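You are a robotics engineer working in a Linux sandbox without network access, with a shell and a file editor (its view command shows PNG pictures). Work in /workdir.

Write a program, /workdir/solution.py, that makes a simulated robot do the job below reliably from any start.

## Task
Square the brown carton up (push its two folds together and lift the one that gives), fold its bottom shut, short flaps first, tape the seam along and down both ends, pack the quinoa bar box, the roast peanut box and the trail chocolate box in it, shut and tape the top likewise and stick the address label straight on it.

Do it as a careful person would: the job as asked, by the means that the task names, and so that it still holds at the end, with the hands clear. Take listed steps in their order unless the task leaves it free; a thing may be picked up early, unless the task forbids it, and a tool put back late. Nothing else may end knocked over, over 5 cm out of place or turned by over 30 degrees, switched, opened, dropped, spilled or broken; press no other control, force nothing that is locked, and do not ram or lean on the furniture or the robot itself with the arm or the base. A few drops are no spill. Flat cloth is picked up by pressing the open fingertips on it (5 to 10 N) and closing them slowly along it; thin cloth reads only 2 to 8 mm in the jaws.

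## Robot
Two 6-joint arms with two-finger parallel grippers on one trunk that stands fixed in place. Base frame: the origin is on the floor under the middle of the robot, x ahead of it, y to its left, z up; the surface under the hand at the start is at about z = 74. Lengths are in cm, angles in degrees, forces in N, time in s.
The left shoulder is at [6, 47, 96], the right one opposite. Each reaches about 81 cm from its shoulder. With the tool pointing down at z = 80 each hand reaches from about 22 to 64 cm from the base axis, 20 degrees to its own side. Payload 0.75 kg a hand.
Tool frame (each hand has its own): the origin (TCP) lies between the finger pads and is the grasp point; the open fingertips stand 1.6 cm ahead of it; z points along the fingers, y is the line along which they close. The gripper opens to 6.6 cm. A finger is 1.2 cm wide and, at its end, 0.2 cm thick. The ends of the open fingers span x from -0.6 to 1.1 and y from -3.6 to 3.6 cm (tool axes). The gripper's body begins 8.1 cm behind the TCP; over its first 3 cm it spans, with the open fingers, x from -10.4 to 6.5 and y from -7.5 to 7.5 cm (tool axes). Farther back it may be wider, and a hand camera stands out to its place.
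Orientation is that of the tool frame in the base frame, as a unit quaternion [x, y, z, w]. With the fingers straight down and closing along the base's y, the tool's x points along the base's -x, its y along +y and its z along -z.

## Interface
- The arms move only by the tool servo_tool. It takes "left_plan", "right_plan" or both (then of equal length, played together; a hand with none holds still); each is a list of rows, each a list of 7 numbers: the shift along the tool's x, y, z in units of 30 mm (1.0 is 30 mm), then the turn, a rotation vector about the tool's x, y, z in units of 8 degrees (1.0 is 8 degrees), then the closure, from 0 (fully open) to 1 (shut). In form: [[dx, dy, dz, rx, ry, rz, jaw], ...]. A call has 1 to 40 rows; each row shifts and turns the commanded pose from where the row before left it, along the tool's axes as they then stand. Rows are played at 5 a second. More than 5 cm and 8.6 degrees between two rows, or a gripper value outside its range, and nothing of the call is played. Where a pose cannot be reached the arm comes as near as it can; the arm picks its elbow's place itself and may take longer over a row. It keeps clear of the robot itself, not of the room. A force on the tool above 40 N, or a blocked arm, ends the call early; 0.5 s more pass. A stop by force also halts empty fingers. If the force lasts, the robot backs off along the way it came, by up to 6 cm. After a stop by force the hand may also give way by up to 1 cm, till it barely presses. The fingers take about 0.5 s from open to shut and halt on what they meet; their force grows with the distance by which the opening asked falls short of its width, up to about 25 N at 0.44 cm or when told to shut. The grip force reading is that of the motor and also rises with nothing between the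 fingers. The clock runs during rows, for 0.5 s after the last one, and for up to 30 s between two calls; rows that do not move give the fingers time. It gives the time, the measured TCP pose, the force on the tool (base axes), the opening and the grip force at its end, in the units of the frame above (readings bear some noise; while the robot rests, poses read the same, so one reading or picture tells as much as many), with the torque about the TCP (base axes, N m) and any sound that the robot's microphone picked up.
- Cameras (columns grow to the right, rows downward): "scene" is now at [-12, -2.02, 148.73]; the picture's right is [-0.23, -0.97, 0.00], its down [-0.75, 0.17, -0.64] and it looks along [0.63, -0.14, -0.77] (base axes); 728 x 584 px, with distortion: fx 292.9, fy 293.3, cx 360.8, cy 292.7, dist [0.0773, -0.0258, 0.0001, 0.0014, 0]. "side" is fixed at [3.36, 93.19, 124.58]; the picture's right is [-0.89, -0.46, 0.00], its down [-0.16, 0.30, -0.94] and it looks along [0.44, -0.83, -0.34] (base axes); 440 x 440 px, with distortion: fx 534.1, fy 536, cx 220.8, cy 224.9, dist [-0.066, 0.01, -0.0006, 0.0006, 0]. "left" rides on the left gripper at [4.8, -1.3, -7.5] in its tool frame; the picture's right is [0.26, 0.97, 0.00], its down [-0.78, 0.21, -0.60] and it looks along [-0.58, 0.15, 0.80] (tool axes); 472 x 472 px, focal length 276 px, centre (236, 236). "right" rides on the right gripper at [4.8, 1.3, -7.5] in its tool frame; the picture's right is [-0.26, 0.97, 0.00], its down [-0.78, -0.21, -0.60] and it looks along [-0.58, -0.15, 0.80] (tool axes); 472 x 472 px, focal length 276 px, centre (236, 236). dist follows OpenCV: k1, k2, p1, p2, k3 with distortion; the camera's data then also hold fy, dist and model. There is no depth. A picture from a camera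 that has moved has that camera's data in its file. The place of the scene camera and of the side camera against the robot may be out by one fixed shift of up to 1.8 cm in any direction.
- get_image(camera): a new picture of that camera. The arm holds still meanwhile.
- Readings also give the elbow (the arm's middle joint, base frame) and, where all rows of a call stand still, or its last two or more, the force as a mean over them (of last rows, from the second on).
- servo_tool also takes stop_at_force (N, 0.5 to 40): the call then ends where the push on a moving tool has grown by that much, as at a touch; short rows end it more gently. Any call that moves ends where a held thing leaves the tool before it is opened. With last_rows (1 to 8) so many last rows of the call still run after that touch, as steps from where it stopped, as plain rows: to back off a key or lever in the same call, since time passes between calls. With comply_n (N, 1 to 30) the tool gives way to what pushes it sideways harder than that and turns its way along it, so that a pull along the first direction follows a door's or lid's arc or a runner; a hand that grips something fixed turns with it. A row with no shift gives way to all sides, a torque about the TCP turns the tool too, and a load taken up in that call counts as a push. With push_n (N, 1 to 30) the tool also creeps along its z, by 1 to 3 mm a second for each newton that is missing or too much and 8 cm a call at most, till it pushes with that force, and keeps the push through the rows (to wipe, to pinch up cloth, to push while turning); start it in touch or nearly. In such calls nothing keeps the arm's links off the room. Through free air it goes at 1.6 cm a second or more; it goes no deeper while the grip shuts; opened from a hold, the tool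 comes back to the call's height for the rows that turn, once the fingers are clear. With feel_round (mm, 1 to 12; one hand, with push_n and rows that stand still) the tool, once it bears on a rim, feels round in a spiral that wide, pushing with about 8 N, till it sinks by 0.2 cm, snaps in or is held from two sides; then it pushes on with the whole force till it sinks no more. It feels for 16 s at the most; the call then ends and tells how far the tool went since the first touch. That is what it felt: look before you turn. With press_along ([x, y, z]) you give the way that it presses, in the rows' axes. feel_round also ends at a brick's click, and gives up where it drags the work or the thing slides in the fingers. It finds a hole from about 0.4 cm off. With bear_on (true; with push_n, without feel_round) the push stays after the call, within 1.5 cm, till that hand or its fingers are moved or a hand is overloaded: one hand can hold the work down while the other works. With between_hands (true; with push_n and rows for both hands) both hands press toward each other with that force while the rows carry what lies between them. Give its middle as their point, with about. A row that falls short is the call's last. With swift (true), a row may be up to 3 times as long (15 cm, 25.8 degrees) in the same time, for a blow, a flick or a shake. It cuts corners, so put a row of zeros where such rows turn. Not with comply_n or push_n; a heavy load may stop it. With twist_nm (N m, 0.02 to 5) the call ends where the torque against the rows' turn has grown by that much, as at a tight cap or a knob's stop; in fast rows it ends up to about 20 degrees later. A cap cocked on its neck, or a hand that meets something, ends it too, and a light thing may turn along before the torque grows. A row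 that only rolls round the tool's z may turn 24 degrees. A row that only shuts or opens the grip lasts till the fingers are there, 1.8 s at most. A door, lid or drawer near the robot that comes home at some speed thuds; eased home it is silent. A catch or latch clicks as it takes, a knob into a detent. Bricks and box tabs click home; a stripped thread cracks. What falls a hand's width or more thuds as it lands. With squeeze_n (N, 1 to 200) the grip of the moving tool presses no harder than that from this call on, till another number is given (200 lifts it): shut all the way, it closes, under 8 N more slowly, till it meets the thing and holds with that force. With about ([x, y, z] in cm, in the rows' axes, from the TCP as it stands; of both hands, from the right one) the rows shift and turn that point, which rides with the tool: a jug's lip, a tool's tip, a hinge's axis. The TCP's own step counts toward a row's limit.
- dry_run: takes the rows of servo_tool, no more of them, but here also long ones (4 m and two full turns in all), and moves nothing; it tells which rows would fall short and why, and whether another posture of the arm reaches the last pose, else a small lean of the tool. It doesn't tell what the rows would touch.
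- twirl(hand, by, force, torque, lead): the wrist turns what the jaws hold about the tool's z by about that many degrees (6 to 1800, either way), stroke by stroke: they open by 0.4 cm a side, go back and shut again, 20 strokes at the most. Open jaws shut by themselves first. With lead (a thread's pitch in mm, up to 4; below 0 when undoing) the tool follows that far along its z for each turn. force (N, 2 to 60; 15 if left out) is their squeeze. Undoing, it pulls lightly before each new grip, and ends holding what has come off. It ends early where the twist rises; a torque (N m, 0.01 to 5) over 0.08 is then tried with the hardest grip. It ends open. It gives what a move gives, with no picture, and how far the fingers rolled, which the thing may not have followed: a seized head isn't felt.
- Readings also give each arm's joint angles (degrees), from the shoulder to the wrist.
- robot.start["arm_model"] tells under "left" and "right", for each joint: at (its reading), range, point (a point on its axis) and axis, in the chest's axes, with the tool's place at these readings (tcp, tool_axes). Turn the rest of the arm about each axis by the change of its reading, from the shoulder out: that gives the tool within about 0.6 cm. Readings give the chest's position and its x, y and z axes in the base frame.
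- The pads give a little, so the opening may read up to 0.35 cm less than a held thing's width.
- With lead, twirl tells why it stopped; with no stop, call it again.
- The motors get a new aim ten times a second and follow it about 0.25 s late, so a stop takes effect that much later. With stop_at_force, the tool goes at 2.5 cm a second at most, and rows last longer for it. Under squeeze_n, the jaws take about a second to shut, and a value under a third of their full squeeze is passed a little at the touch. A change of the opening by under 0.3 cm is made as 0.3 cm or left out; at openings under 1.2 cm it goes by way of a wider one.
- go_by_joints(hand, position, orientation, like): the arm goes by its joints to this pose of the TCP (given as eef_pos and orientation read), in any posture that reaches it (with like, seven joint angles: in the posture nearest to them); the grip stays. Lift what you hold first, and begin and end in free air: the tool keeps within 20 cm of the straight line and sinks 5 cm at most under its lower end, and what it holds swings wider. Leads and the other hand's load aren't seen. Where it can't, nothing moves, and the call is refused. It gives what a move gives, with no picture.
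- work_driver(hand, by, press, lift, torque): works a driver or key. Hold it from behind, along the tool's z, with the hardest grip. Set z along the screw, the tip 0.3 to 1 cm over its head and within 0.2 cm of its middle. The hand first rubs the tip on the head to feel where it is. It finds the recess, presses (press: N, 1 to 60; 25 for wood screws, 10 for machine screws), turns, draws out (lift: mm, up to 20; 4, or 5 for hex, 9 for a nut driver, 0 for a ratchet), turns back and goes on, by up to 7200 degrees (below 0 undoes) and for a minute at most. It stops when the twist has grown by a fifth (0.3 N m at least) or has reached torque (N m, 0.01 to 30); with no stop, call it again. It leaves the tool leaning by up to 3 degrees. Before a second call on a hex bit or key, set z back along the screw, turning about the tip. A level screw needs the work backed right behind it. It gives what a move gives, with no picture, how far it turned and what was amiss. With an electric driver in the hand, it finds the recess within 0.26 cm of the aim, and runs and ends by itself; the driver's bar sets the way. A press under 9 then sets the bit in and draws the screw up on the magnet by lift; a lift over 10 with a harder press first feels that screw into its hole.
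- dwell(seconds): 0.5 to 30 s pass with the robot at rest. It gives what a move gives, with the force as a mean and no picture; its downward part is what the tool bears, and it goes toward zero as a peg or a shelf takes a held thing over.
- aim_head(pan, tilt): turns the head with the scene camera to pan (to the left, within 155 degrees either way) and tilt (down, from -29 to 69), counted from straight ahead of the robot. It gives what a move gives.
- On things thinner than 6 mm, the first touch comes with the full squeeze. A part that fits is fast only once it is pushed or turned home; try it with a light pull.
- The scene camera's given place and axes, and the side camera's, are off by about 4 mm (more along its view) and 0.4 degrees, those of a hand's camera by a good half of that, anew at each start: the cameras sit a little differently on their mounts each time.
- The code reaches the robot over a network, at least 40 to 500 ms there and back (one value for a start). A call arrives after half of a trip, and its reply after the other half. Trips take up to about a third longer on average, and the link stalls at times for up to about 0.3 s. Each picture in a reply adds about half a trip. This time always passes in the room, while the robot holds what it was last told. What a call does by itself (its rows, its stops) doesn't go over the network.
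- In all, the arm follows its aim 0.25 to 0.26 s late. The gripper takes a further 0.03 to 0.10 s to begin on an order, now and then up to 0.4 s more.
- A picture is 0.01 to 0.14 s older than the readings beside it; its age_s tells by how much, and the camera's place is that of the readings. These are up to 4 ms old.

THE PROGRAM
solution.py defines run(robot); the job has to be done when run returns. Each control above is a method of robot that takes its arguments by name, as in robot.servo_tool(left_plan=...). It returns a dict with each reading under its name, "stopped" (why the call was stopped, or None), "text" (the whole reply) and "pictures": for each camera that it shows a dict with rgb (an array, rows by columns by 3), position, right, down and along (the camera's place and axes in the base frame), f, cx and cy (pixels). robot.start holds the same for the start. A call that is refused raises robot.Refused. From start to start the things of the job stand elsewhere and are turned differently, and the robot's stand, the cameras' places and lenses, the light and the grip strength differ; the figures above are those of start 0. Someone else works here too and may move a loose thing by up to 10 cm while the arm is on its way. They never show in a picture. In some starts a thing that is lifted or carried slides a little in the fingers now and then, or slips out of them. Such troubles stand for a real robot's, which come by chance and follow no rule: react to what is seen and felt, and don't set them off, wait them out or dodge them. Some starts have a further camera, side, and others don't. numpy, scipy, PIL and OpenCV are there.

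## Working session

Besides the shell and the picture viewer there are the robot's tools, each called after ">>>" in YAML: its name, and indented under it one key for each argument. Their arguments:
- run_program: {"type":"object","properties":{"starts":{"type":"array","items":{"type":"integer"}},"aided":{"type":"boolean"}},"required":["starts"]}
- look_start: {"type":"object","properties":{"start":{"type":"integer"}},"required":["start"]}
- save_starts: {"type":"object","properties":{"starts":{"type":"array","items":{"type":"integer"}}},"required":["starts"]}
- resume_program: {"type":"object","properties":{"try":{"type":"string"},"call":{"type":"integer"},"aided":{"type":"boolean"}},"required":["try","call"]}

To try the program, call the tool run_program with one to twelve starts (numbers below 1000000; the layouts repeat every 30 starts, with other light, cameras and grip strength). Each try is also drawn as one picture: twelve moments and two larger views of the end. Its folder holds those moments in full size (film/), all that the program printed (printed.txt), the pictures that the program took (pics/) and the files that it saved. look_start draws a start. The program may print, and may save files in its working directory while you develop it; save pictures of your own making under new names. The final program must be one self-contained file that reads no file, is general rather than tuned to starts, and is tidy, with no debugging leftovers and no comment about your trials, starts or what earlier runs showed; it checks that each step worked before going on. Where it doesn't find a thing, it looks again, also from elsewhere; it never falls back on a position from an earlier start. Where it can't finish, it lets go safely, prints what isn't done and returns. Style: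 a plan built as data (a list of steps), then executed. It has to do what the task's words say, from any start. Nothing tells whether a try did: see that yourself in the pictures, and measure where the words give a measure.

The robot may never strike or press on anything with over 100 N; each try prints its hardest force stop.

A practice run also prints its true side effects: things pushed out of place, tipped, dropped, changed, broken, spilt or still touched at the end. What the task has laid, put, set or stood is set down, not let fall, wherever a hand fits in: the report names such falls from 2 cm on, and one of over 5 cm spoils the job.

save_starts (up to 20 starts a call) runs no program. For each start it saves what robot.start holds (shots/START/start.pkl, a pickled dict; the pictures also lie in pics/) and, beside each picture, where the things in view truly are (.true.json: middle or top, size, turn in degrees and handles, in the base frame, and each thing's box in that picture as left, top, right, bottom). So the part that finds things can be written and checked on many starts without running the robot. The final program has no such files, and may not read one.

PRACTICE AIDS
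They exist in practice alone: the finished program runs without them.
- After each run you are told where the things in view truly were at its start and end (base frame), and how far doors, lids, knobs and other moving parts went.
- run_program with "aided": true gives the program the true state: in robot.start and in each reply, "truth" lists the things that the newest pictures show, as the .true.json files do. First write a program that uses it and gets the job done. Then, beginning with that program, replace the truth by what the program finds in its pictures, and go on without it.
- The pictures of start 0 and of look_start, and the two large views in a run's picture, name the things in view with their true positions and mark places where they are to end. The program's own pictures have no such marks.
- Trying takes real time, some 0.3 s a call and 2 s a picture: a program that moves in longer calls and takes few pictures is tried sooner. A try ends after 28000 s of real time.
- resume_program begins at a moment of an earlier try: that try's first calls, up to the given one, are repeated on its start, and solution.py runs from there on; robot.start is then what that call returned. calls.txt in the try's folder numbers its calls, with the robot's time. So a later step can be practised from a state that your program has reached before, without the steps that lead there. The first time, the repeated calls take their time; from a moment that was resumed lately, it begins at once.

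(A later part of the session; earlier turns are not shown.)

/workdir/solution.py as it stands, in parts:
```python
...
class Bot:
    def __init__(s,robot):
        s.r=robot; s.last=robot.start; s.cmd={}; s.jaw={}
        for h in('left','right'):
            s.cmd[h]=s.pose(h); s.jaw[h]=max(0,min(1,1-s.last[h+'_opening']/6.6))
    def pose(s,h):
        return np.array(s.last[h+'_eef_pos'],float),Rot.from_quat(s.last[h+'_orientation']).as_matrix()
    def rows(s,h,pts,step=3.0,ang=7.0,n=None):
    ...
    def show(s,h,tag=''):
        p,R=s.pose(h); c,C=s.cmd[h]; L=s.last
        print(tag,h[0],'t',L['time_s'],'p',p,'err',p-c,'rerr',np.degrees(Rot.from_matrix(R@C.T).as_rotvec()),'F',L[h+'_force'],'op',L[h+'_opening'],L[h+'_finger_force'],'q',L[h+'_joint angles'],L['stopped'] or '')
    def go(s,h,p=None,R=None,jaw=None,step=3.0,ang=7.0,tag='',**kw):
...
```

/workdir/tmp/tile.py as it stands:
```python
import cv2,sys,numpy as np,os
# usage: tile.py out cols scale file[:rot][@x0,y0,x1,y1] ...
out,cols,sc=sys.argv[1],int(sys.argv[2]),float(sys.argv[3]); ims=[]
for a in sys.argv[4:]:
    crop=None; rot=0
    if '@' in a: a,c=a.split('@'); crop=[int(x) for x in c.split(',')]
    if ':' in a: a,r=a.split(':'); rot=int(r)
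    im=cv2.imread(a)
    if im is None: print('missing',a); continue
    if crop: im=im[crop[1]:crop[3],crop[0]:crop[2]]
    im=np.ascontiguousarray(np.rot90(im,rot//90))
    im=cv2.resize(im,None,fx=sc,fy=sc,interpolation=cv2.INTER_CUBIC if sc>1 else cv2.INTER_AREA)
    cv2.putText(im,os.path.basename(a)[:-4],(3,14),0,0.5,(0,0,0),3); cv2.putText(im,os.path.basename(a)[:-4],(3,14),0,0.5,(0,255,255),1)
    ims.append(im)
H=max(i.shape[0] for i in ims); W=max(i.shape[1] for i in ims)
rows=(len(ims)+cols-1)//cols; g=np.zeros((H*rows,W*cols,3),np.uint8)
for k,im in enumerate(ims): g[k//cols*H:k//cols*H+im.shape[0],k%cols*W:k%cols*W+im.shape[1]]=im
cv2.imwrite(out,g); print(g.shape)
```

View /workdir/tmp/a.png

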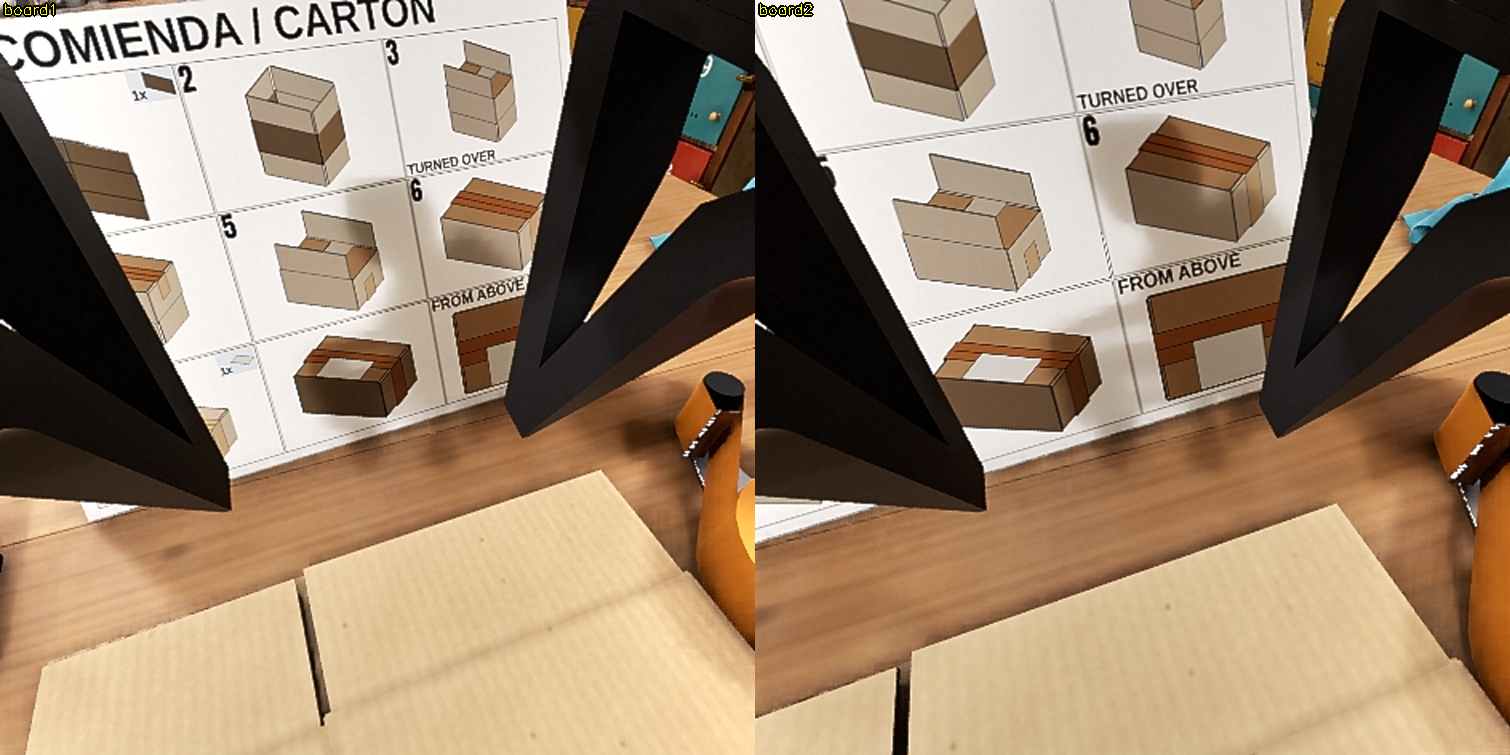

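View /workdir/tmp/b.png

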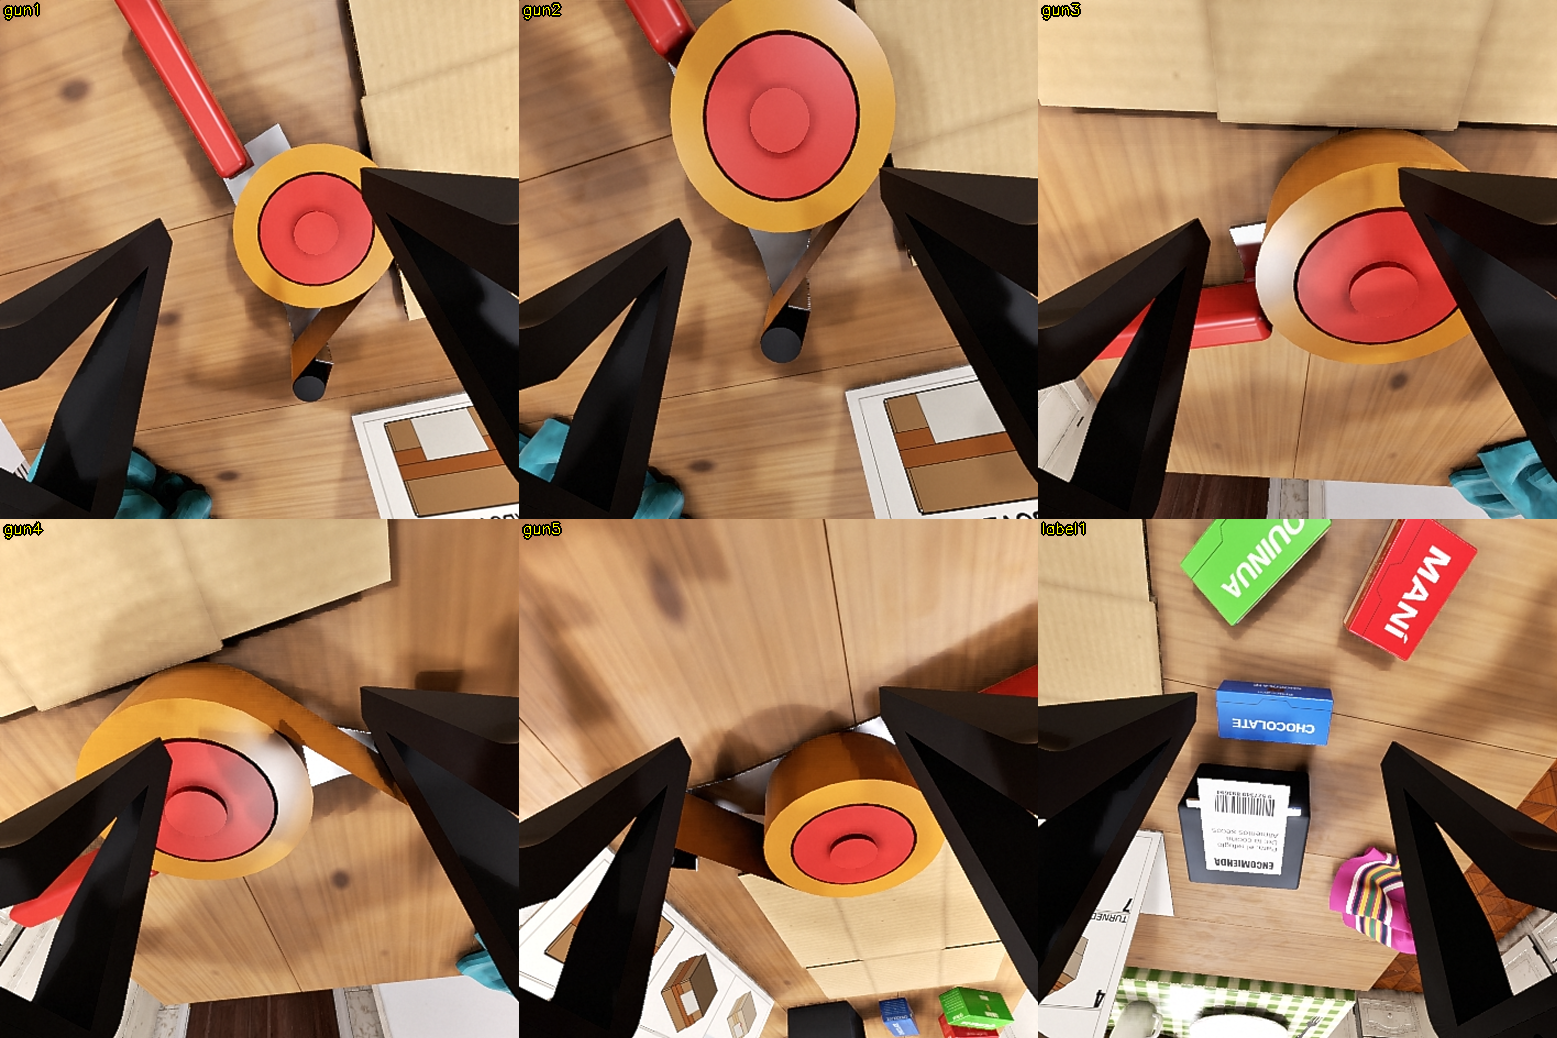

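```bash
cd /workdir/runs/003_start3; python3 ../../tmp/tile.py ../../tmp/a.png 3 4 gun2.png@180,190,310,350 gun1.png@220,240,350,400 board2.png:180@0,140,100,270; python3 ../../tmp/tile.py ../../tmp/b.png 2 3.5 label1.png@100,200,280,360 gun1.png@300,330,472,472
```

```text
(640, 1560, 3)
(560, 1260, 3)
```

View /workdir/tmp/a.png

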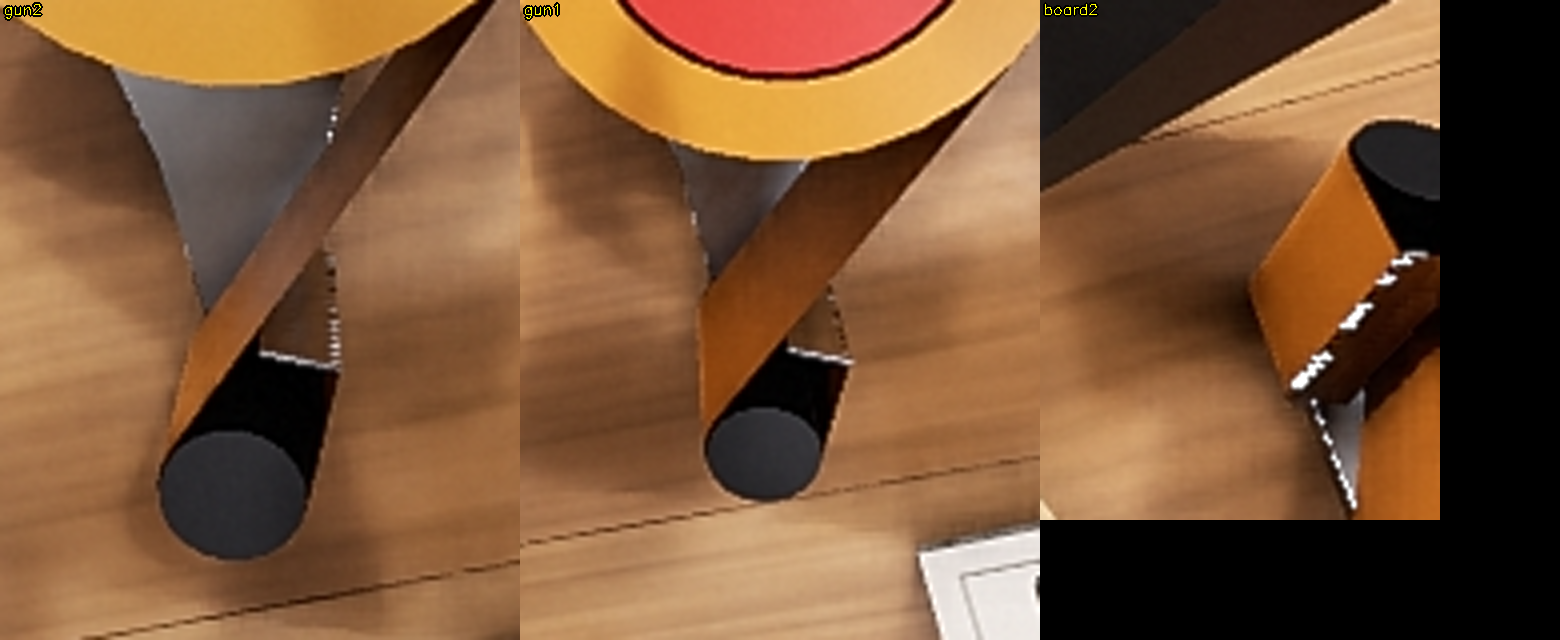

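View /workdir/tmp/b.png

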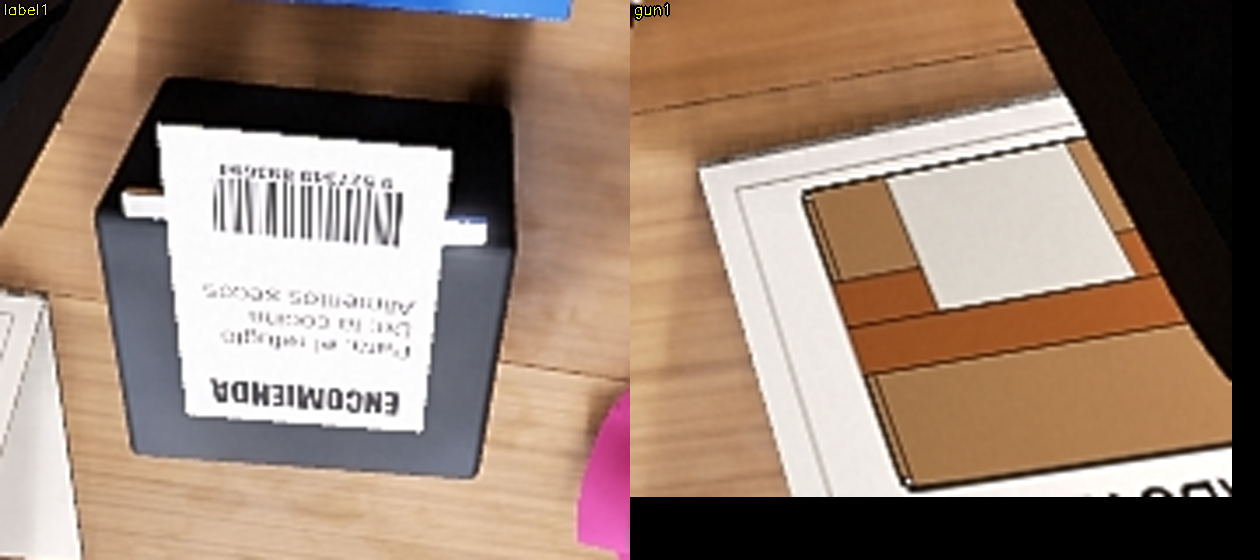

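```bash
cd /workdir; pip list 2>/dev/null | head -40; which gcc g++ cc; cat > tmp/top.py <<'E'
import cv2,numpy as np,pickle,json
def project(p,P):
    d=np.asarray(P,float)-p['position']; z=d@p['along']; x=d@p['right']/z; y=d@p['down']/z
    if 'dist' in p:
        k1,k2,p1,p2,k3=p['dist']; r=x*x+y*y; g=1+k1*r+k2*r*r+k3*r**3
        x,y=x*g+2*p1*x*y+p2*(r+2*x*x),y*g+p1*(r+2*y*y)+2*p2*x*y
    return np.stack([p['f']*x+p['cx'],p.get('fy',p['f'])*y+p['cy']],-1)
def top(p,z,x0=15,x1=100,y0=-95,y1=45,s=5):
    X,Y=np.meshgrid(np.arange(x1,x0,-1/s),np.arange(y1,y0,-1/s),indexing='ij')
    uv=project(p,np.stack([X,Y,np.full_like(X,z)],-1)).astype(np.float32)
    return cv2.remap(p['rgb'],uv[...,0],uv[...,1],cv2.INTER_CUBIC)[:,:,::-1].copy()
if __name__=='__main__':
    ims=[]
    for st in [0,2,4,5,6,9]:
        d=pickle.load(open(f'shots/{st}/start.pkl','rb')); im=top(d['pictures']['scene'],74)
        for x in range(20,100,10): cv2.line(im,(0,(100-x)*5),(700,(100-x)*5),(255,255,255),1); cv2.putText(im,str(x),(2,(100-x)*5),0,0.4,(0,255,255))
        for y in range(-90,45,10): cv2.line(im,((45-y)*5,0),((45-y)*5,425),(255,255,255),1); cv2.putText(im,str(y),((45-y)*5,12),0,0.4,(0,255,255))
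        cv2.putText(im,str(st),(30,50),0,1,(0,0,255),2)
        ims.append(im)
    cv2.imwrite('tmp/a.png',np.vstack([np.hstack(ims[2*i:2*i+2]) for i in range(3)]))
E
python3 tmp/top.py
```

```text
which: no gcc in (/usr/local/sbin:/usr/local/bin:/usr/sbin:/usr/bin:/sbin:/bin)
which: no g++ in (/usr/local/sbin:/usr/local/bin:/usr/sbin:/usr/bin:/sbin:/bin)
which: no cc in (/usr/local/sbin:/usr/local/bin:/usr/sbin:/usr/bin:/sbin:/bin)
```

View /workdir/tmp/a.png

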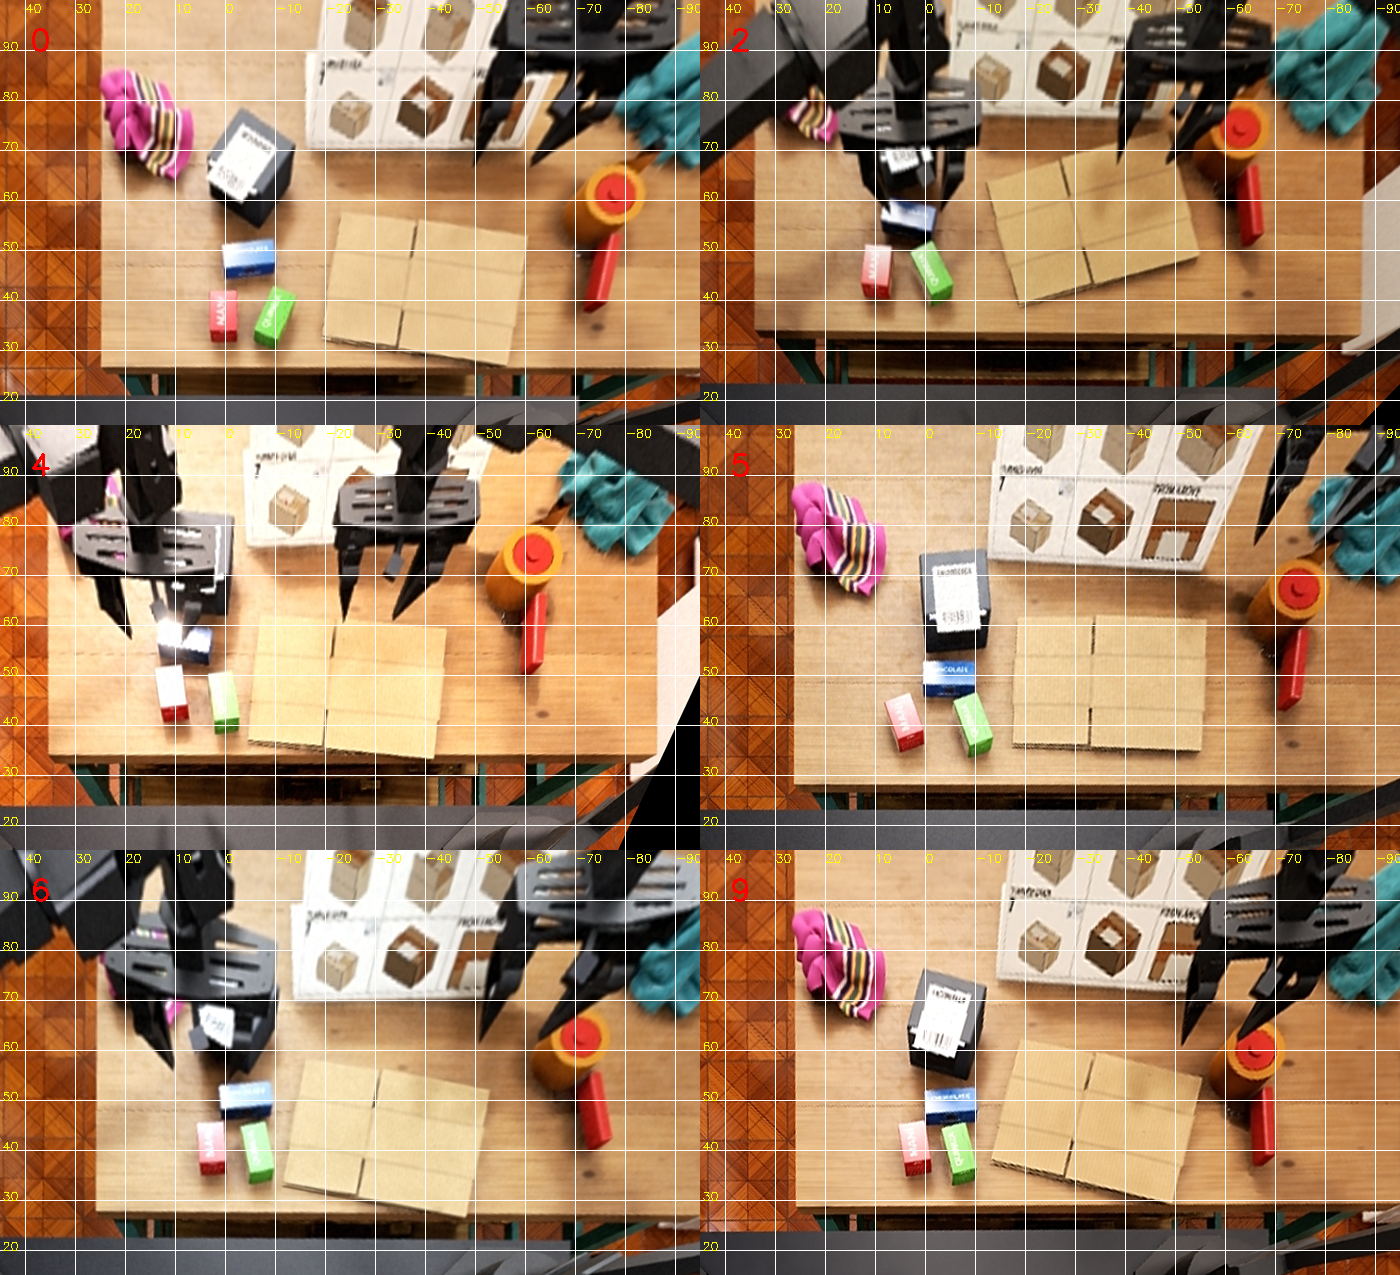

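```bash
cd /workdir; cat > exp/lib0.py <<'E'
import numpy as np, cv2, time, pickle
from scipy.spatial.transform import Rotation as Rot
np.set_printoptions(precision=2, suppress=True, linewidth=170)
X,Y,Z=np.eye(3)
def V(*a): return np.array(a,float)
def unit(v):
    v=np.asarray(v,float); return v/np.linalg.norm(v)
def frame(z,y=None,x=None):
    z=unit(z)
    if y is not None:
        y=np.asarray(y,float); y=unit(y-z*(y@z)); x=np.cross(y,z)
    else:
        x=np.asarray(x,float); x=unit(x-z*(x@z)); y=np.cross(z,x)
    return np.column_stack([x,y,z])
def rv(axis,deg): return cv2.Rodrigues(unit(axis)*np.radians(deg))[0]
def rotvec(R): return np.degrees(Rot.from_matrix(R).as_rotvec())
def heading(a,down=0):
    a,down=np.radians(a),np.radians(down); return V(np.cos(a)*np.cos(down),np.sin(a)*np.cos(down),-np.sin(down))
DOWN=frame([0,0,-1],[0,1,0])
T0=np.array([[0,0,1.],[0,1,0],[-1,0,0]]); MIR=np.diag([1.,-1,1])
L1=np.hypot(5.955,30); A1=np.degrees(np.arctan2(5.955,30)); L2=30.; L3=19.97; SH=V(6,-47,96)
LO=V(-175,-104,14,-175,-105,-175); HI=V(175,70,178,175,126,175)
def fk(h,q,full=False):
    A=rv(Z,q[0]); e=SH+A@rv(Y,q[1]+A1)@Z*L1; B=A@rv(Y,q[1]+q[2]-90); w=e+B@X*L2
    C=B@rv(X,q[3]); D=C@rv(Y,q[4]); R=D@rv(X,q[5])@T0; p=w+R[:,2]*L3
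    ax=np.array([Z,A@Y,A@Y,B@X,C@Y,D@X]); pt=np.array([SH,SH,e,w,w,w])
    if h=='left': p=MIR@p; R=MIR@R@MIR; ax=-ax@MIR; pt=pt@MIR
    return (p,R,ax,pt) if full else (p,R)
def ik(h,p,R,like=None):
    if h=='left': p=MIR@p; R=MIR@R@MIR
    w=p-R[:,2]*L3-SH; r=np.hypot(w[0],w[1]); d=np.linalg.norm(w)
    q0=np.degrees(np.arctan2(w[1],w[0])); dd=min(d,L1+L2-1e-6)
    bend=180-np.degrees(np.arccos((L1**2+L2**2-dd*dd)/(2*L1*L2)))
    q1=np.degrees(np.arctan2(r,w[2])-np.arccos((L1**2+dd*dd-L2**2)/(2*L1*dd)))-A1; q2=bend+A1
    W=(rv(Z,q0)@rv(Y,q1+q2-90)).T@R@T0.T
    b=np.degrees(np.arccos(np.clip(W[0,0],-1,1))); a=np.degrees(np.arctan2(W[1,0],-W[2,0])); c=np.degrees(np.arctan2(W[0,1],W[0,2]))
    wrap=lambda x:(x+180)%360-180
    s=[V(q0,q1,q2,a,b,c),V(q0,q1,q2,wrap(a+180),-b,wrap(c+180))]
    if like is None: return s[0],d
    return min(s,key=lambda q:np.abs(q-like).sum()),d
def jac(h,q):
    p,R,ax,pt=fk(h,q,True); return np.vstack([np.cross(ax,p-pt).T,ax.T])
def project(p,P):
    d=np.asarray(P,float)-p['position']; z=d@p['along']; x=d@p['right']/z; y=d@p['down']/z
    if 'dist' in p:
        k1,k2,p1,p2,k3=p['dist']; r=x*x+y*y; g=1+k1*r+k2*r*r+k3*r**3
        x,y=x*g+2*p1*x*y+p2*(r+2*x*x),y*g+p1*(r+2*y*y)+2*p2*x*y
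    return np.stack([p['f']*x+p['cx'],p.get('fy',p['f'])*y+p['cy']],-1)
HANDS=('left','right')
class Bot:
    def __init__(s,robot,cmd=None):
        s.r=robot; s.last=robot.start; s.cmd={}; s.jaw={}; s.log=[]; s.T={}; s.quiet=False
        for h in HANDS:
            s.cmd[h]=s.pose(h); s.jaw[h]=0. if s.last[h+'_opening']>6.3 else 1.
        if cmd: s.cmd.update(cmd)
        s.note(s.last)
    def note(s,r):
        for t in r.get('truth',[]): s.T[t['name'].replace('brown carton ','')]=t
    def q(s,h): return np.delete(s.last[h+'_joint angles'],2)
    def pose(s,h):
        return np.array(s.last[h+'_eef_pos'],float),Rot.from_quat(s.last[h+'_orientation']).as_matrix()
    def sync(s,h): s.cmd[h]=s.pose(h)
    def path(s,h,pts,step=3.0,ang=7.0,about=None):
        p,R=s.cmd[h]; jaw=s.jaw[h]; out=[]; a=V(0,0,0) if about is None else V(*about)
        for (q,Q,j) in pts:
            q=p if q is None else np.asarray(q,float); Q=R if Q is None else Q; j=jaw if j is None else j
            w=rotvec(R.T@Q); k=max(1,int(np.ceil(max(np.linalg.norm(q-p)/step,np.linalg.norm(w)/ang))))
            for i in range(1,k+1):
                S=R@cv2.Rodrigues(np.radians(w)*i/k)[0]; c=(p+R@a)*(1-i/k)+(q+Q@a)*i/k
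                out.append((c-S@a,S,j))
            p,R,jaw=q,Q,j
        return out
    def play(s,paths,tag='',**kw):
        n=max(len(v) for v in paths.values())
        paths={h:v+[v[-1]]*(n-len(v)) for h,v in paths.items()}
        for h,v in paths.items():
            q=s.q(h)
            for i,(p,R,j) in enumerate(v):
                q2,d=ik(h,p,R,q)
                if d>60.4 or (q2<LO).any() or (q2>HI).any() or (i and np.abs(q2-q).max()>40): print('!! ik',tag,h,i,'/',n,'d',round(d,1),q2); break
                q=q2
        for i in range(0,n,40):
            plans={}
            for h,v in paths.items():
                p,R=s.cmd[h]; rows=[]
                for (q,Q,j) in v[i:i+40]:
                    rows.append([float(x) for x in (*(R.T@(q-p)/3),*(rotvec(R.T@Q)/8),j)]); p,R=q,Q
                plans[h+'_plan']=rows; s.cmd[h]=(p,R); s.jaw[h]=j
            s.last=s.r.servo_tool(**plans,**kw); s.note(s.last); s.ncall=getattr(s,'ncall',0)+1
            s.log.append(dict(tag=tag,cmd=dict(s.cmd),r={k:v for k,v in s.last.items() if k not in('pictures',)}))
            if s.last['stopped']: break
        if not s.quiet or s.last['stopped']:
            for h in paths: s.show(h,tag)
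        if s.last['stopped']:
            for h in paths: s.sync(h)
        return s.last
    def show(s,h,tag=''):
        p,R=s.pose(h); c,C=s.cmd[h]; L=s.last
        print(f"#{getattr(s,'ncall',0)}",tag,h[0],'p',p.round(1),'e',(p-c).round(1),'re',rotvec(R@C.T).round(1),'F',L[h+'_force'],'op',L[h+'_opening'],'q',s.q(h).round(),L['stopped'] or '')
    def go(s,h,p=None,R=None,jaw=None,step=3.0,ang=7.0,tag='',about=None,**kw):
        return s.play({h:s.path(h,[(p,R,jaw)],step,ang,about)},tag,**kw)
    def via(s,h,pts,step=3.0,ang=7.0,tag='',about=None,**kw):
        return s.play({h:s.path(h,pts,step,ang,about)},tag,**kw)
    def both(s,l,r,step=3.0,ang=7.0,tag='',**kw):
        return s.play({'left':s.path('left',l,step,ang),'right':s.path('right',r,step,ang)},tag,**kw)
    def joints(s,h,p,R,like=None,tag='joints'):
        kw={} if like is None else dict(like=[float(x) for x in np.insert(like,2,0)])
        s.last=s.r.go_by_joints(hand=h,position=[float(x) for x in p],orientation=[float(x) for x in Rot.from_matrix(R).as_quat()],**kw); s.ncall=getattr(s,'ncall',0)+1
        s.cmd[h]=(V(*p),R); s.show(h,tag)
    def pic(s,cam,name=None):
        r=s.r.get_image(camera=cam); p=r['pictures'][cam]; s.note(r); s.ncall=getattr(s,'ncall',0)+1
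        s.log.append(dict(tag=name,cmd=dict(s.cmd),r={k:v for k,v in r.items() if k not in('pictures',)},cam=cam,pic={k:v for k,v in p.items() if k!='rgb'}))
        if name: cv2.imwrite(name+'.png',p['rgb'][:,:,::-1])
        return p
    def angles(s,tag=''):
        print(tag,{k.replace(' flap','').replace('bottom','b').replace('top','t'):v['now'] for k,v in s.T.items() if 'now' in v},{k:(v.get('centre',v.get('top')),v['yaw'],v.get('tilt')) for k,v in s.T.items() if k in('brown carton','inside')})
    def save(s): pickle.dump(s.log,open('log.pkl','wb'))
E
cat > exp/e2.py <<'E'
def run(robot):
    b=Bot(robot); rng=np.random.default_rng(1)
    print(robot.dry_run(right_plan=[[1,0,0,0,0,0,0],[-30,0,0,0,0,0,0]])['text'])
    b.quiet=True
    b.joints('left',[35,30,100],DOWN)
    b.joints('right',[40,-32,100],DOWN)
    c=V(*b.T['back wall']['centre'])+V(0,7,0)
    k=0
    while k<14:
        yaw=rng.uniform(-20,80); down=rng.uniform(50,110); roll=rng.uniform(-70,70)
        z=heading(yaw,down); R=frame(z,np.cross(Z,heading(yaw)))@rv(Z,roll)
        cam=R@V(-.58,-.15,.8); eye=c-cam*rng.uniform(28,36)+R@V(4,0,0); p=eye-R@V(4.8,1.3,-7.5)
        q,d=ik('right',p,R)
        if d>58 or q[4]<25 or q[4]>115 or p[2]<88 or p[0]>56 or p[0]<30 or abs(q[5])>130: continue
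        b.go('right',p,R); b.go('right',tag='c'); b.pic('right',f'cal{k}'); k+=1
    b.quiet=False
    b.go('right',[45,-30,90],DOWN,1)
    b.go('right',[45,-30,79])
    for z in np.arange(78,72,-0.5): b.go('right',[45,-30,z],tag='z%.1f'%z)
    b.go('right',[45,-30,85])
    b.go('right',[45,-30,70],step=0.5,stop_at_force=5); print(b.last['text'])
    b.go('right',tag='still')
    b.go('right',b.cmd['right'][0]+Z*5,tag='up5')
    b.save()
E
cat exp/lib0.py exp/e2.py > solution.py; python3 - <<'E'
import sys; sys.path.insert(0,'/workdir/exp')
from lib0 import *
for s in (0,3,5):
    d=pickle.load(open(f'/workdir/shots/{s}/start.pkl','rb'))
    for h in HANDS:
        q=np.delete(d['arm_model'][h]['at'],2); p,R=fk(h,q)
        print(p-d[h+'_eef_pos'],rotvec(R@Rot.from_quat(d[h+'_orientation']).as_matrix().T),ik(h,p,R)[0]-q)
E
```

```text
[-0.03 -0.01  0.02] [-0.06  0.01 -0.06] [-0.  0. -0. -0.  0. -0.]
[-0.01 -0.02  0.  ] [-0.    0.08 -0.02] [-0.  0.  0.  0. -0. -0.]
[0.   0.02 0.02] [ 0.03  0.14 -0.02] [ 0.  0. -0. -0.  0.  0.]
[ 0.01 -0.   -0.  ] [-0.03 -0.03 -0.01] [-0.  0.  0. -0. -0. -0.]
[ 0.   -0.02 -0.01] [-0.07  0.03 -0.09] [ 0.  0.  0. -0. -0.  0.]
[-0.03  0.   -0.01] [-0.03  0.05  0.09] [ 0. -0.  0.  0.  0.  0.]
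```

>>> run_program:
  starts: [3,4]
  aided: true

```text
start 3: the program ran to its end; ended at 67 s after 63 calls; force stops 1, the hardest at 48 N; side effects: none; picture: runs/004_start3/film.png
truly, at the start (base frame, cm): brown carton middle [51.4, -16.3, 74.2], turned -88.0 degrees; quinoa bar box middle [41.2, 2.2, 75.9], turned -38.0 degrees; brown carton inside top [46.9, -16.4, 81.8], turned -88.0 degrees; roast peanut box middle [41.7, 12.8, 76.0], turned -13.0 degrees; trail chocolate box middle [53.0, 5.4, 75.5], turned -83.0 degrees; address label middle [62.7, 4.5, 81.5], turned -84.0 degrees; brown carton back wall middle [51.9, -31.2, 75.1], turned to 178.0 degrees (shut 90.0, open 0.0); brown carton back bottom flap middle [43.0, -31.5, 75.1], turned to 0.0 degrees (shut 90.0, open 0.0); brown carton right bottom flap middle [43.5, -35.0, 74.4], turned to -0.0 degrees (shut 90.0, open 0.0); brown carton back top flap middle [60.7, -31.0, 75.1], turned to 0.0 degrees (shut 90.0, open 0.0); red tape gun middle [51.3, -49.6, 76.9], turned 15.0 degrees; brown carton front bottom flap middle [42.5, -16.5, 74.2], turned to 0.0 degrees (shut 90.0, open 0.0); brown carton left wall middle [51.3, -12.8, 74.8], turned to 2.0 degrees (shut 90.0, open 0.0); brown carton left bottom flap middle [42.8, -13.0, 74.8], turned to 0.0 degrees (shut 90.0, open 0.0); brown carton front top flap middle [60.3, -16.0, 74.2], turned to 0.0 degrees (shut 90.0, open 0.0); brown carton left top flap middle [59.8, -12.5, 74.8], turned to 0.0 degrees (shut 90.0, open 0.0)
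truly, at the end (base frame, cm): brown carton middle [52.6, -15.7, 74.2], turned -88.0 degrees; quinoa bar box middle [41.2, 2.2, 75.9], turned -38.0 degrees; brown carton inside top [48.2, -15.8, 81.9], turned -88.0 degrees; roast peanut box middle [41.7, 12.8, 76.0], turned -13.0 degrees; trail chocolate box middle [53.0, 5.4, 75.5], turned -83.0 degrees; address label middle [62.7, 4.5, 81.5], turned -84.0 degrees; brown carton back bottom flap middle [44.3, -31.0, 75.1], turned to 0.4 degrees (shut 90.0, open 0.0); brown carton right bottom flap middle [44.8, -34.5, 74.4], turned to -0.0 degrees (shut 90.0, open 0.0); brown carton back wall middle [53.2, -30.7, 75.1], turned to 178.0 degrees (shut 90.0, open 0.0); brown carton front bottom flap middle [43.7, -16.0, 74.2], turned to 0.0 degrees (shut 90.0, open 0.0); brown carton back top flap middle [62.0, -30.3, 75.1], turned to 0.0 degrees (shut 90.0, open 0.0); brown carton left bottom flap middle [44.0, -12.5, 74.8], turned to 0.0 degrees (shut 90.0, open 0.0); brown carton left wall middle [52.5, -12.2, 74.8], turned to 2.0 degrees (shut 90.0, open 0.0); red tape gun middle [51.3, -49.6, 76.9], turned 15.0 degrees; brown carton front top flap middle [61.5, -15.4, 74.2], turned to -0.0 degrees (shut 90.0, open 0.0); brown carton left top flap middle [61.0, -11.9, 74.8], turned to 0.0 degrees (shut 90.0, open 0.0)
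truly, parts that move: brown carton back wall turns from 90 (shut) to 0 (open) degrees: 178 at the start, 178 to 178 on the way, 178 at the end; brown carton back bottom flap turns from 90 (shut) to 0 (open) degrees: 0 at the start, 0 to 0.5 on the way, 0.4 at the end; brown carton right bottom flap turns from 90 (shut) to 0 (open) degrees: -0 at the start, -0 to -0 on the way, -0 at the end; brown carton back top flap turns from 90 (shut) to 0 (open) degrees: 0 at the start, 0 to 0 on the way, 0 at the end; brown carton front bottom flap turns from 90 (shut) to 0 (open) degrees: 0 at the start, 0 to 0 on the way, 0 at the end; brown carton left wall turns from 90 (shut) to 0 (open) degrees: 2 at the start, 2 to 2 on the way, 2 at the end; brown carton left bottom flap turns from 90 (shut) to 0 (open) degrees: 0 at the start, 0 to 0 on the way, 0 at the end; brown carton front top flap turns from 90 (shut) to 0 (open) degrees: 0 at the start, 0 to 0 on the way, -0 at the end
 23.] 
#54 z74.5 r p [ 45.4 -30.   76.8] e [ 0.4 -0.   2.3] re [ 0.5 -1.  -0.1] F [1.4, 0.8, 3.2] op 0.01 q [ 23.  33. 102.   0.  44.  23.] stopped in row 1 (right hand): the force on the tool passed its limit at 48 N (the readings are from after the stop); the commanded pose is now the measured one
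#55 z74.0 r p [ 46.  -29.7  76.7] e [1.  0.3 2.7] re [ 0.8 -1.8  0.1] F [-12.9, -6.7, 36.3] op 0.0 q [ 23.  33. 102.   0.  42.  23.] 
#56 z73.5 r p [ 46.1 -29.6  76.8] e [1.1 0.4 3.3] re [ 0.8 -2.2  0.1] F [-3.1, -1.0, 8.1] op 0.0 q [ 23.  33. 102.  -0.  42.  23.] 
#57 z73.0 r p [ 46.1 -29.6  76.8] e [1.1 0.4 3.8] re [ 0.8 -2.3  0.1] F [-9.3, -4.2, 17.5] op 0.01 q [ 23.  33. 102.  -0.  41.  24.] 
#58 z72.5 r p [ 46.3 -29.6  76.8] e [1.3 0.4 4.2] re [ 1.  -2.6  0.1] F [-11.1, -5.3, 25.9] op 0.03 q [ 23.  33. 102.  -0.  41.  23.] 
#59  r p [ 45.1 -30.   86.7] e [ 0.1 -0.1  1.7] re [ 0.2 -0.7  0.1] F [0.2, 0.3, -2.8] op 0.0 q [ 23.  21. 100.   0.  58.  23.] 
#60  r p [ 46.3 -29.6  76.8] e [1.3 0.4 6.8] re [ 0.9 -2.5  0.1] F [-0.8, 1.2, 5.1] op 0.01 q [ 24.  33. 102.  -0.  41.  24.] stopped in row 25 (right hand): the force on the tool changed by as much as was asked; the commanded pose now lies on the row's line, as far along as the tool got
time_s: 65.0
left_eef_pos: [34.96, 29.93, 99.24]
left_orientation: [-0.001, 1.0, 0.006, -0.01]
left_force: [0.0, 0.1, 0.5]
left_torque: [0.1, 0.09, -0.01]
left_opening: 6.6
left_finger_force: 0.1
left_joint angles: [30.5, -1.9, 0.0, 105.4, 0.0, 78.0, 30.5]
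left_elbow: [10.19, 44.5, 126.19]
right_eef_pos: [46.3, -29.55, 76.82]
right_orientation: [0.0, 0.999, 0.012, 0.031]
right_force: [-0.8, 1.2, 5.1]
right_torque: [0.03, 0.05, -0.01]
right_opening: 0.01
right_finger_force: 0.1
right_joint angles: [23.5, 33.0, 0.0, 101.9, -0.2, 41.3, 23.5]
right_elbow: [25.61, -38.49, 117.9]
right joints allow a turn about the tool's z of: [150.0, -200.0]
chest position: [-0.0, 0.01, 96.0]
chest axes: [[1.0, 0.0, 0.0001], [0.0, 1.0, -0.0001], [-0.0001, 0.0001, 1.0]]
head pan, tilt: [-13.9, 58.3]
stops so far: 1, the hardest at 48 N
stopped in row 25 (right hand): the force on the tool changed by as much as was asked; the commanded pose now lies on the row's line, as far along as the tool got
#61 still r p [ 46.3 -29.6  76.8] e [0. 0. 0.] re [0. 0. 0.] F [1.0, -0.2, 6.0] op 0.01 q [ 24.  33. 102.  -0.  41.  24.] 
#62 up5 r p [ 45.8 -29.8  80.8] e [-0.5 -0.2 -1. ] re [-0.5  1.  -0.1] F [-0.6, -0.4, -2.9] op 0.0 q [ 24.  28. 102.  -0.  48.  24.]

start 4: the program ran to its end; ended at 84 s after 63 calls; force stops 5, the hardest at 59 N; side effects: none; picture: runs/004_start4/film.png
truly, at the start (base frame, cm): brown carton middle [46.1, -16.0, 74.2], turned -96.0 degrees; quinoa bar box middle [41.3, 0.7, 75.9], turned 9.0 degrees; brown carton inside top [41.7, -15.6, 81.8], turned -96.0 degrees; roast peanut box middle [42.8, 10.5, 76.0], turned 8.0 degrees; trail chocolate box middle [53.1, 8.0, 75.5], turned -100.0 degrees; address label middle [62.7, 5.5, 81.5], turned -95.0 degrees; brown carton front bottom flap middle [37.3, -15.2, 74.2], turned to 0.0 degrees (shut 90.0, open 0.0); brown carton left bottom flap middle [38.0, -11.7, 74.8], turned to 0.0 degrees (shut 90.0, open 0.0); brown carton back bottom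 flap middle [35.8, -30.1, 75.1], turned to 0.0 degrees (shut 90.0, open 0.0); brown carton left wall middle [46.5, -12.6, 74.8], turned to 2.0 degrees (shut 90.0, open 0.0); brown carton back wall middle [44.6, -31.0, 75.1], turned to 178.0 degrees (shut 90.0, open 0.0); brown carton right bottom flap middle [35.8, -33.6, 74.4], turned to -0.0 degrees (shut 90.0, open 0.0); brown carton right wall middle [44.3, -34.5, 74.4], turned to 2.0 degrees (shut 90.0, open 0.0); brown carton left top flap middle [54.9, -13.4, 74.8], turned to 0.0 degrees (shut 90.0, open 0.0); brown carton front top flap middle [54.9, -16.9, 74.2], turned to 0.0 degrees (shut 90.0, open 0.0); brown carton back top flap middle [53.4, -31.9, 75.1], turned to 0.0 degrees (shut 90.0, open 0.0)
truly, at the end (base frame, cm): brown carton middle [47.4, -15.5, 74.2], turned -96.0 degrees; quinoa bar box middle [41.3, 0.7, 75.9], turned 9.0 degrees; brown carton inside top [43.0, -15.1, 81.8], turned -96.0 degrees; roast peanut box middle [42.8, 10.5, 76.0], turned 8.0 degrees; trail chocolate box middle [53.1, 8.0, 75.5], turned -100.0 degrees; address label middle [62.7, 5.5, 81.5], turned -95.0 degrees; brown carton back wall middle [45.9, -30.4, 75.1], turned to 178.0 degrees (shut 90.0, open 0.0); brown carton right wall middle [45.6, -34.0, 74.4], turned to 2.0 degrees (shut 90.0, open 0.0); brown carton back bottom flap middle [37.1, -29.6, 75.1], turned to 0.0 degrees (shut 90.0, open 0.0); brown carton right bottom flap middle [37.1, -33.1, 74.4], turned to 0.0 degrees (shut 90.0, open 0.0); brown carton back top flap middle [54.8, -31.3, 75.1], turned to 0.0 degrees (shut 90.0, open 0.0); brown carton right top flap middle [54.0, -34.8, 74.4], turned to 0.0 degrees (shut 90.0, open 0.0); brown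 carton front bottom flap middle [38.6, -14.6, 74.2], turned to 0.0 degrees (shut 90.0, open 0.0); brown carton front top flap middle [56.2, -16.4, 74.2], turned to 0.0 degrees (shut 90.0, open 0.0); brown carton left wall middle [47.7, -12.0, 74.8], turned to 2.0 degrees (shut 90.0, open 0.0); brown carton left bottom flap middle [39.3, -11.2, 74.8], turned to 0.0 degrees (shut 90.0, open 0.0)
truly, parts that move: brown carton front bottom flap turns from 90 (shut) to 0 (open) degrees: 0 at the start, 0 to 0 on the way, 0 at the end; brown carton left bottom flap turns from 90 (shut) to 0 (open) degrees: 0 at the start, 0 to 0 on the way, 0 at the end; brown carton back bottom flap turns from 90 (shut) to 0 (open) degrees: 0 at the start, 0 to 0 on the way, 0 at the end; brown carton left wall turns from 90 (shut) to 0 (open) degrees: 2 at the start, 2 to 2 on the way, 2 at the end; brown carton back wall turns from 90 (shut) to 0 (open) degrees: 178 at the start, 178 to 178 on the way, 178 at the end; brown carton right bottom flap turns from 90 (shut) to 0 (open) degrees: -0 at the start, -0 to -0 on the way, 0 at the end; brown carton right wall turns from 90 (shut) to 0 (open) degrees: 2 at the start, 2 to 2 on the way, 2 at the end; brown carton left top flap turns from 90 (shut) to 0 (open) degrees: 0 at the start, 0 to 0 on the way, 0 at the end
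 [0.8 0.1 3.2] re [ 0.6 -0.9  0. ] F [-0.8, 0.3, 5.1] op 0.03 q [ 23.  33. 103.   0.  41.  23.] stopped in row 2 (right hand): the force on the tool passed its limit at 49 N (the readings are from after the stop); the commanded pose is now the measured one
#57 z73.0 r p [ 45.9 -29.8  76.7] e [0.9 0.2 3.7] re [ 0.5 -1.5 -0. ] F [0.4, 0.6, 4.8] op 0.03 q [ 23.  32. 104.   0.  39.  23.] stopped in row 2 (right hand): the force on the tool passed its limit at 59 N (the readings are from after the stop); the commanded pose is now the measured one
#58 z72.5 r p [ 46.2 -29.7  76.7] e [1.2 0.3 4.2] re [ 0.7 -1.3  0. ] F [-1.3, 1.4, 6.4] op 0.0 q [ 23.  32. 104.   0.  38.  23.] stopped in row 2 (right hand): the force on the tool passed its limit at 52 N (the readings are from after the stop); the commanded pose is now the measured one
#59  r p [ 44.9 -30.2  84.6] e [-0.1 -0.2 -0.4] re [-0.2  0.8 -0.1] F [1.7, 1.0, -2.2] op 0.0 q [ 23.  21. 105.   0.  49.  23.] 
#60  r p [ 45.4 -29.9  76.7] e [0.4 0.1 6.7] re [ 0.2 -0.7 -0.1] F [-2.0, -0.6, 6.3] op 0.0 q [ 23.  30. 107.   0.  35.  24.] stopped in row 20 (right hand): the force on the tool changed by as much as was asked; the commanded pose now lies on the row's line, as far along as the tool got
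time_s: 81.8
left_eef_pos: [35.0, 29.92, 99.21]
left_orientation: [0.001, 1.0, 0.004, -0.011]
left_force: [0.7, -0.5, 0.0]
left_torque: [-0.03, 0.09, 0.01]
left_opening: 6.6
left_finger_force: 0.0
left_joint angles: [30.4, -1.9, 0.0, 105.4, 0.2, 77.9, 30.2]
left_elbow: [10.3, 44.5, 126.19]
right_eef_pos: [45.35, -29.9, 76.73]
right_orientation: [0.002, 0.998, 0.025, 0.055]
right_force: [-2.0, -0.6, 6.3]
right_torque: [-0.02, -0.02, 0.04]
right_opening: 0.0
right_finger_force: 0.2
right_joint angles: [23.4, 30.5, 0.0, 107.4, 0.2, 35.2, 23.5]
right_elbow: [24.7, -38.9, 118.79]
right joints allow a turn about the tool's z of: [150.0, -200.0]
chest position: [0.01, 0.02, 96.0]
chest axes: [[1.0, 0.0, 0.0001], [0.0, 1.0, -0.0001], [-0.0001, 0.0001, 1.0]]
head pan, tilt: [6.5, 57.4]
stops so far: 5, the hardest at 59 N
stopped in row 20 (right hand): the force on the tool changed by as much as was asked; the commanded pose now lies on the row's line, as far along as the tool got
#61 still r p [ 45.4 -29.9  76.7] e [0. 0. 0.] re [0. 0. 0.] F [-0.4, -0.7, 6.0] op 0.0 q [ 23.  30. 107.   0.  35.  24.] 
#62 up5 r p [ 44.8 -30.1  80.7] e [-0.6 -0.2 -1. ] re [-0.3  1.2 -0.1] F [0.2, 0.9, -3.0] op 0.0 q [ 24.  25. 107.   0.  42.  24.]
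```

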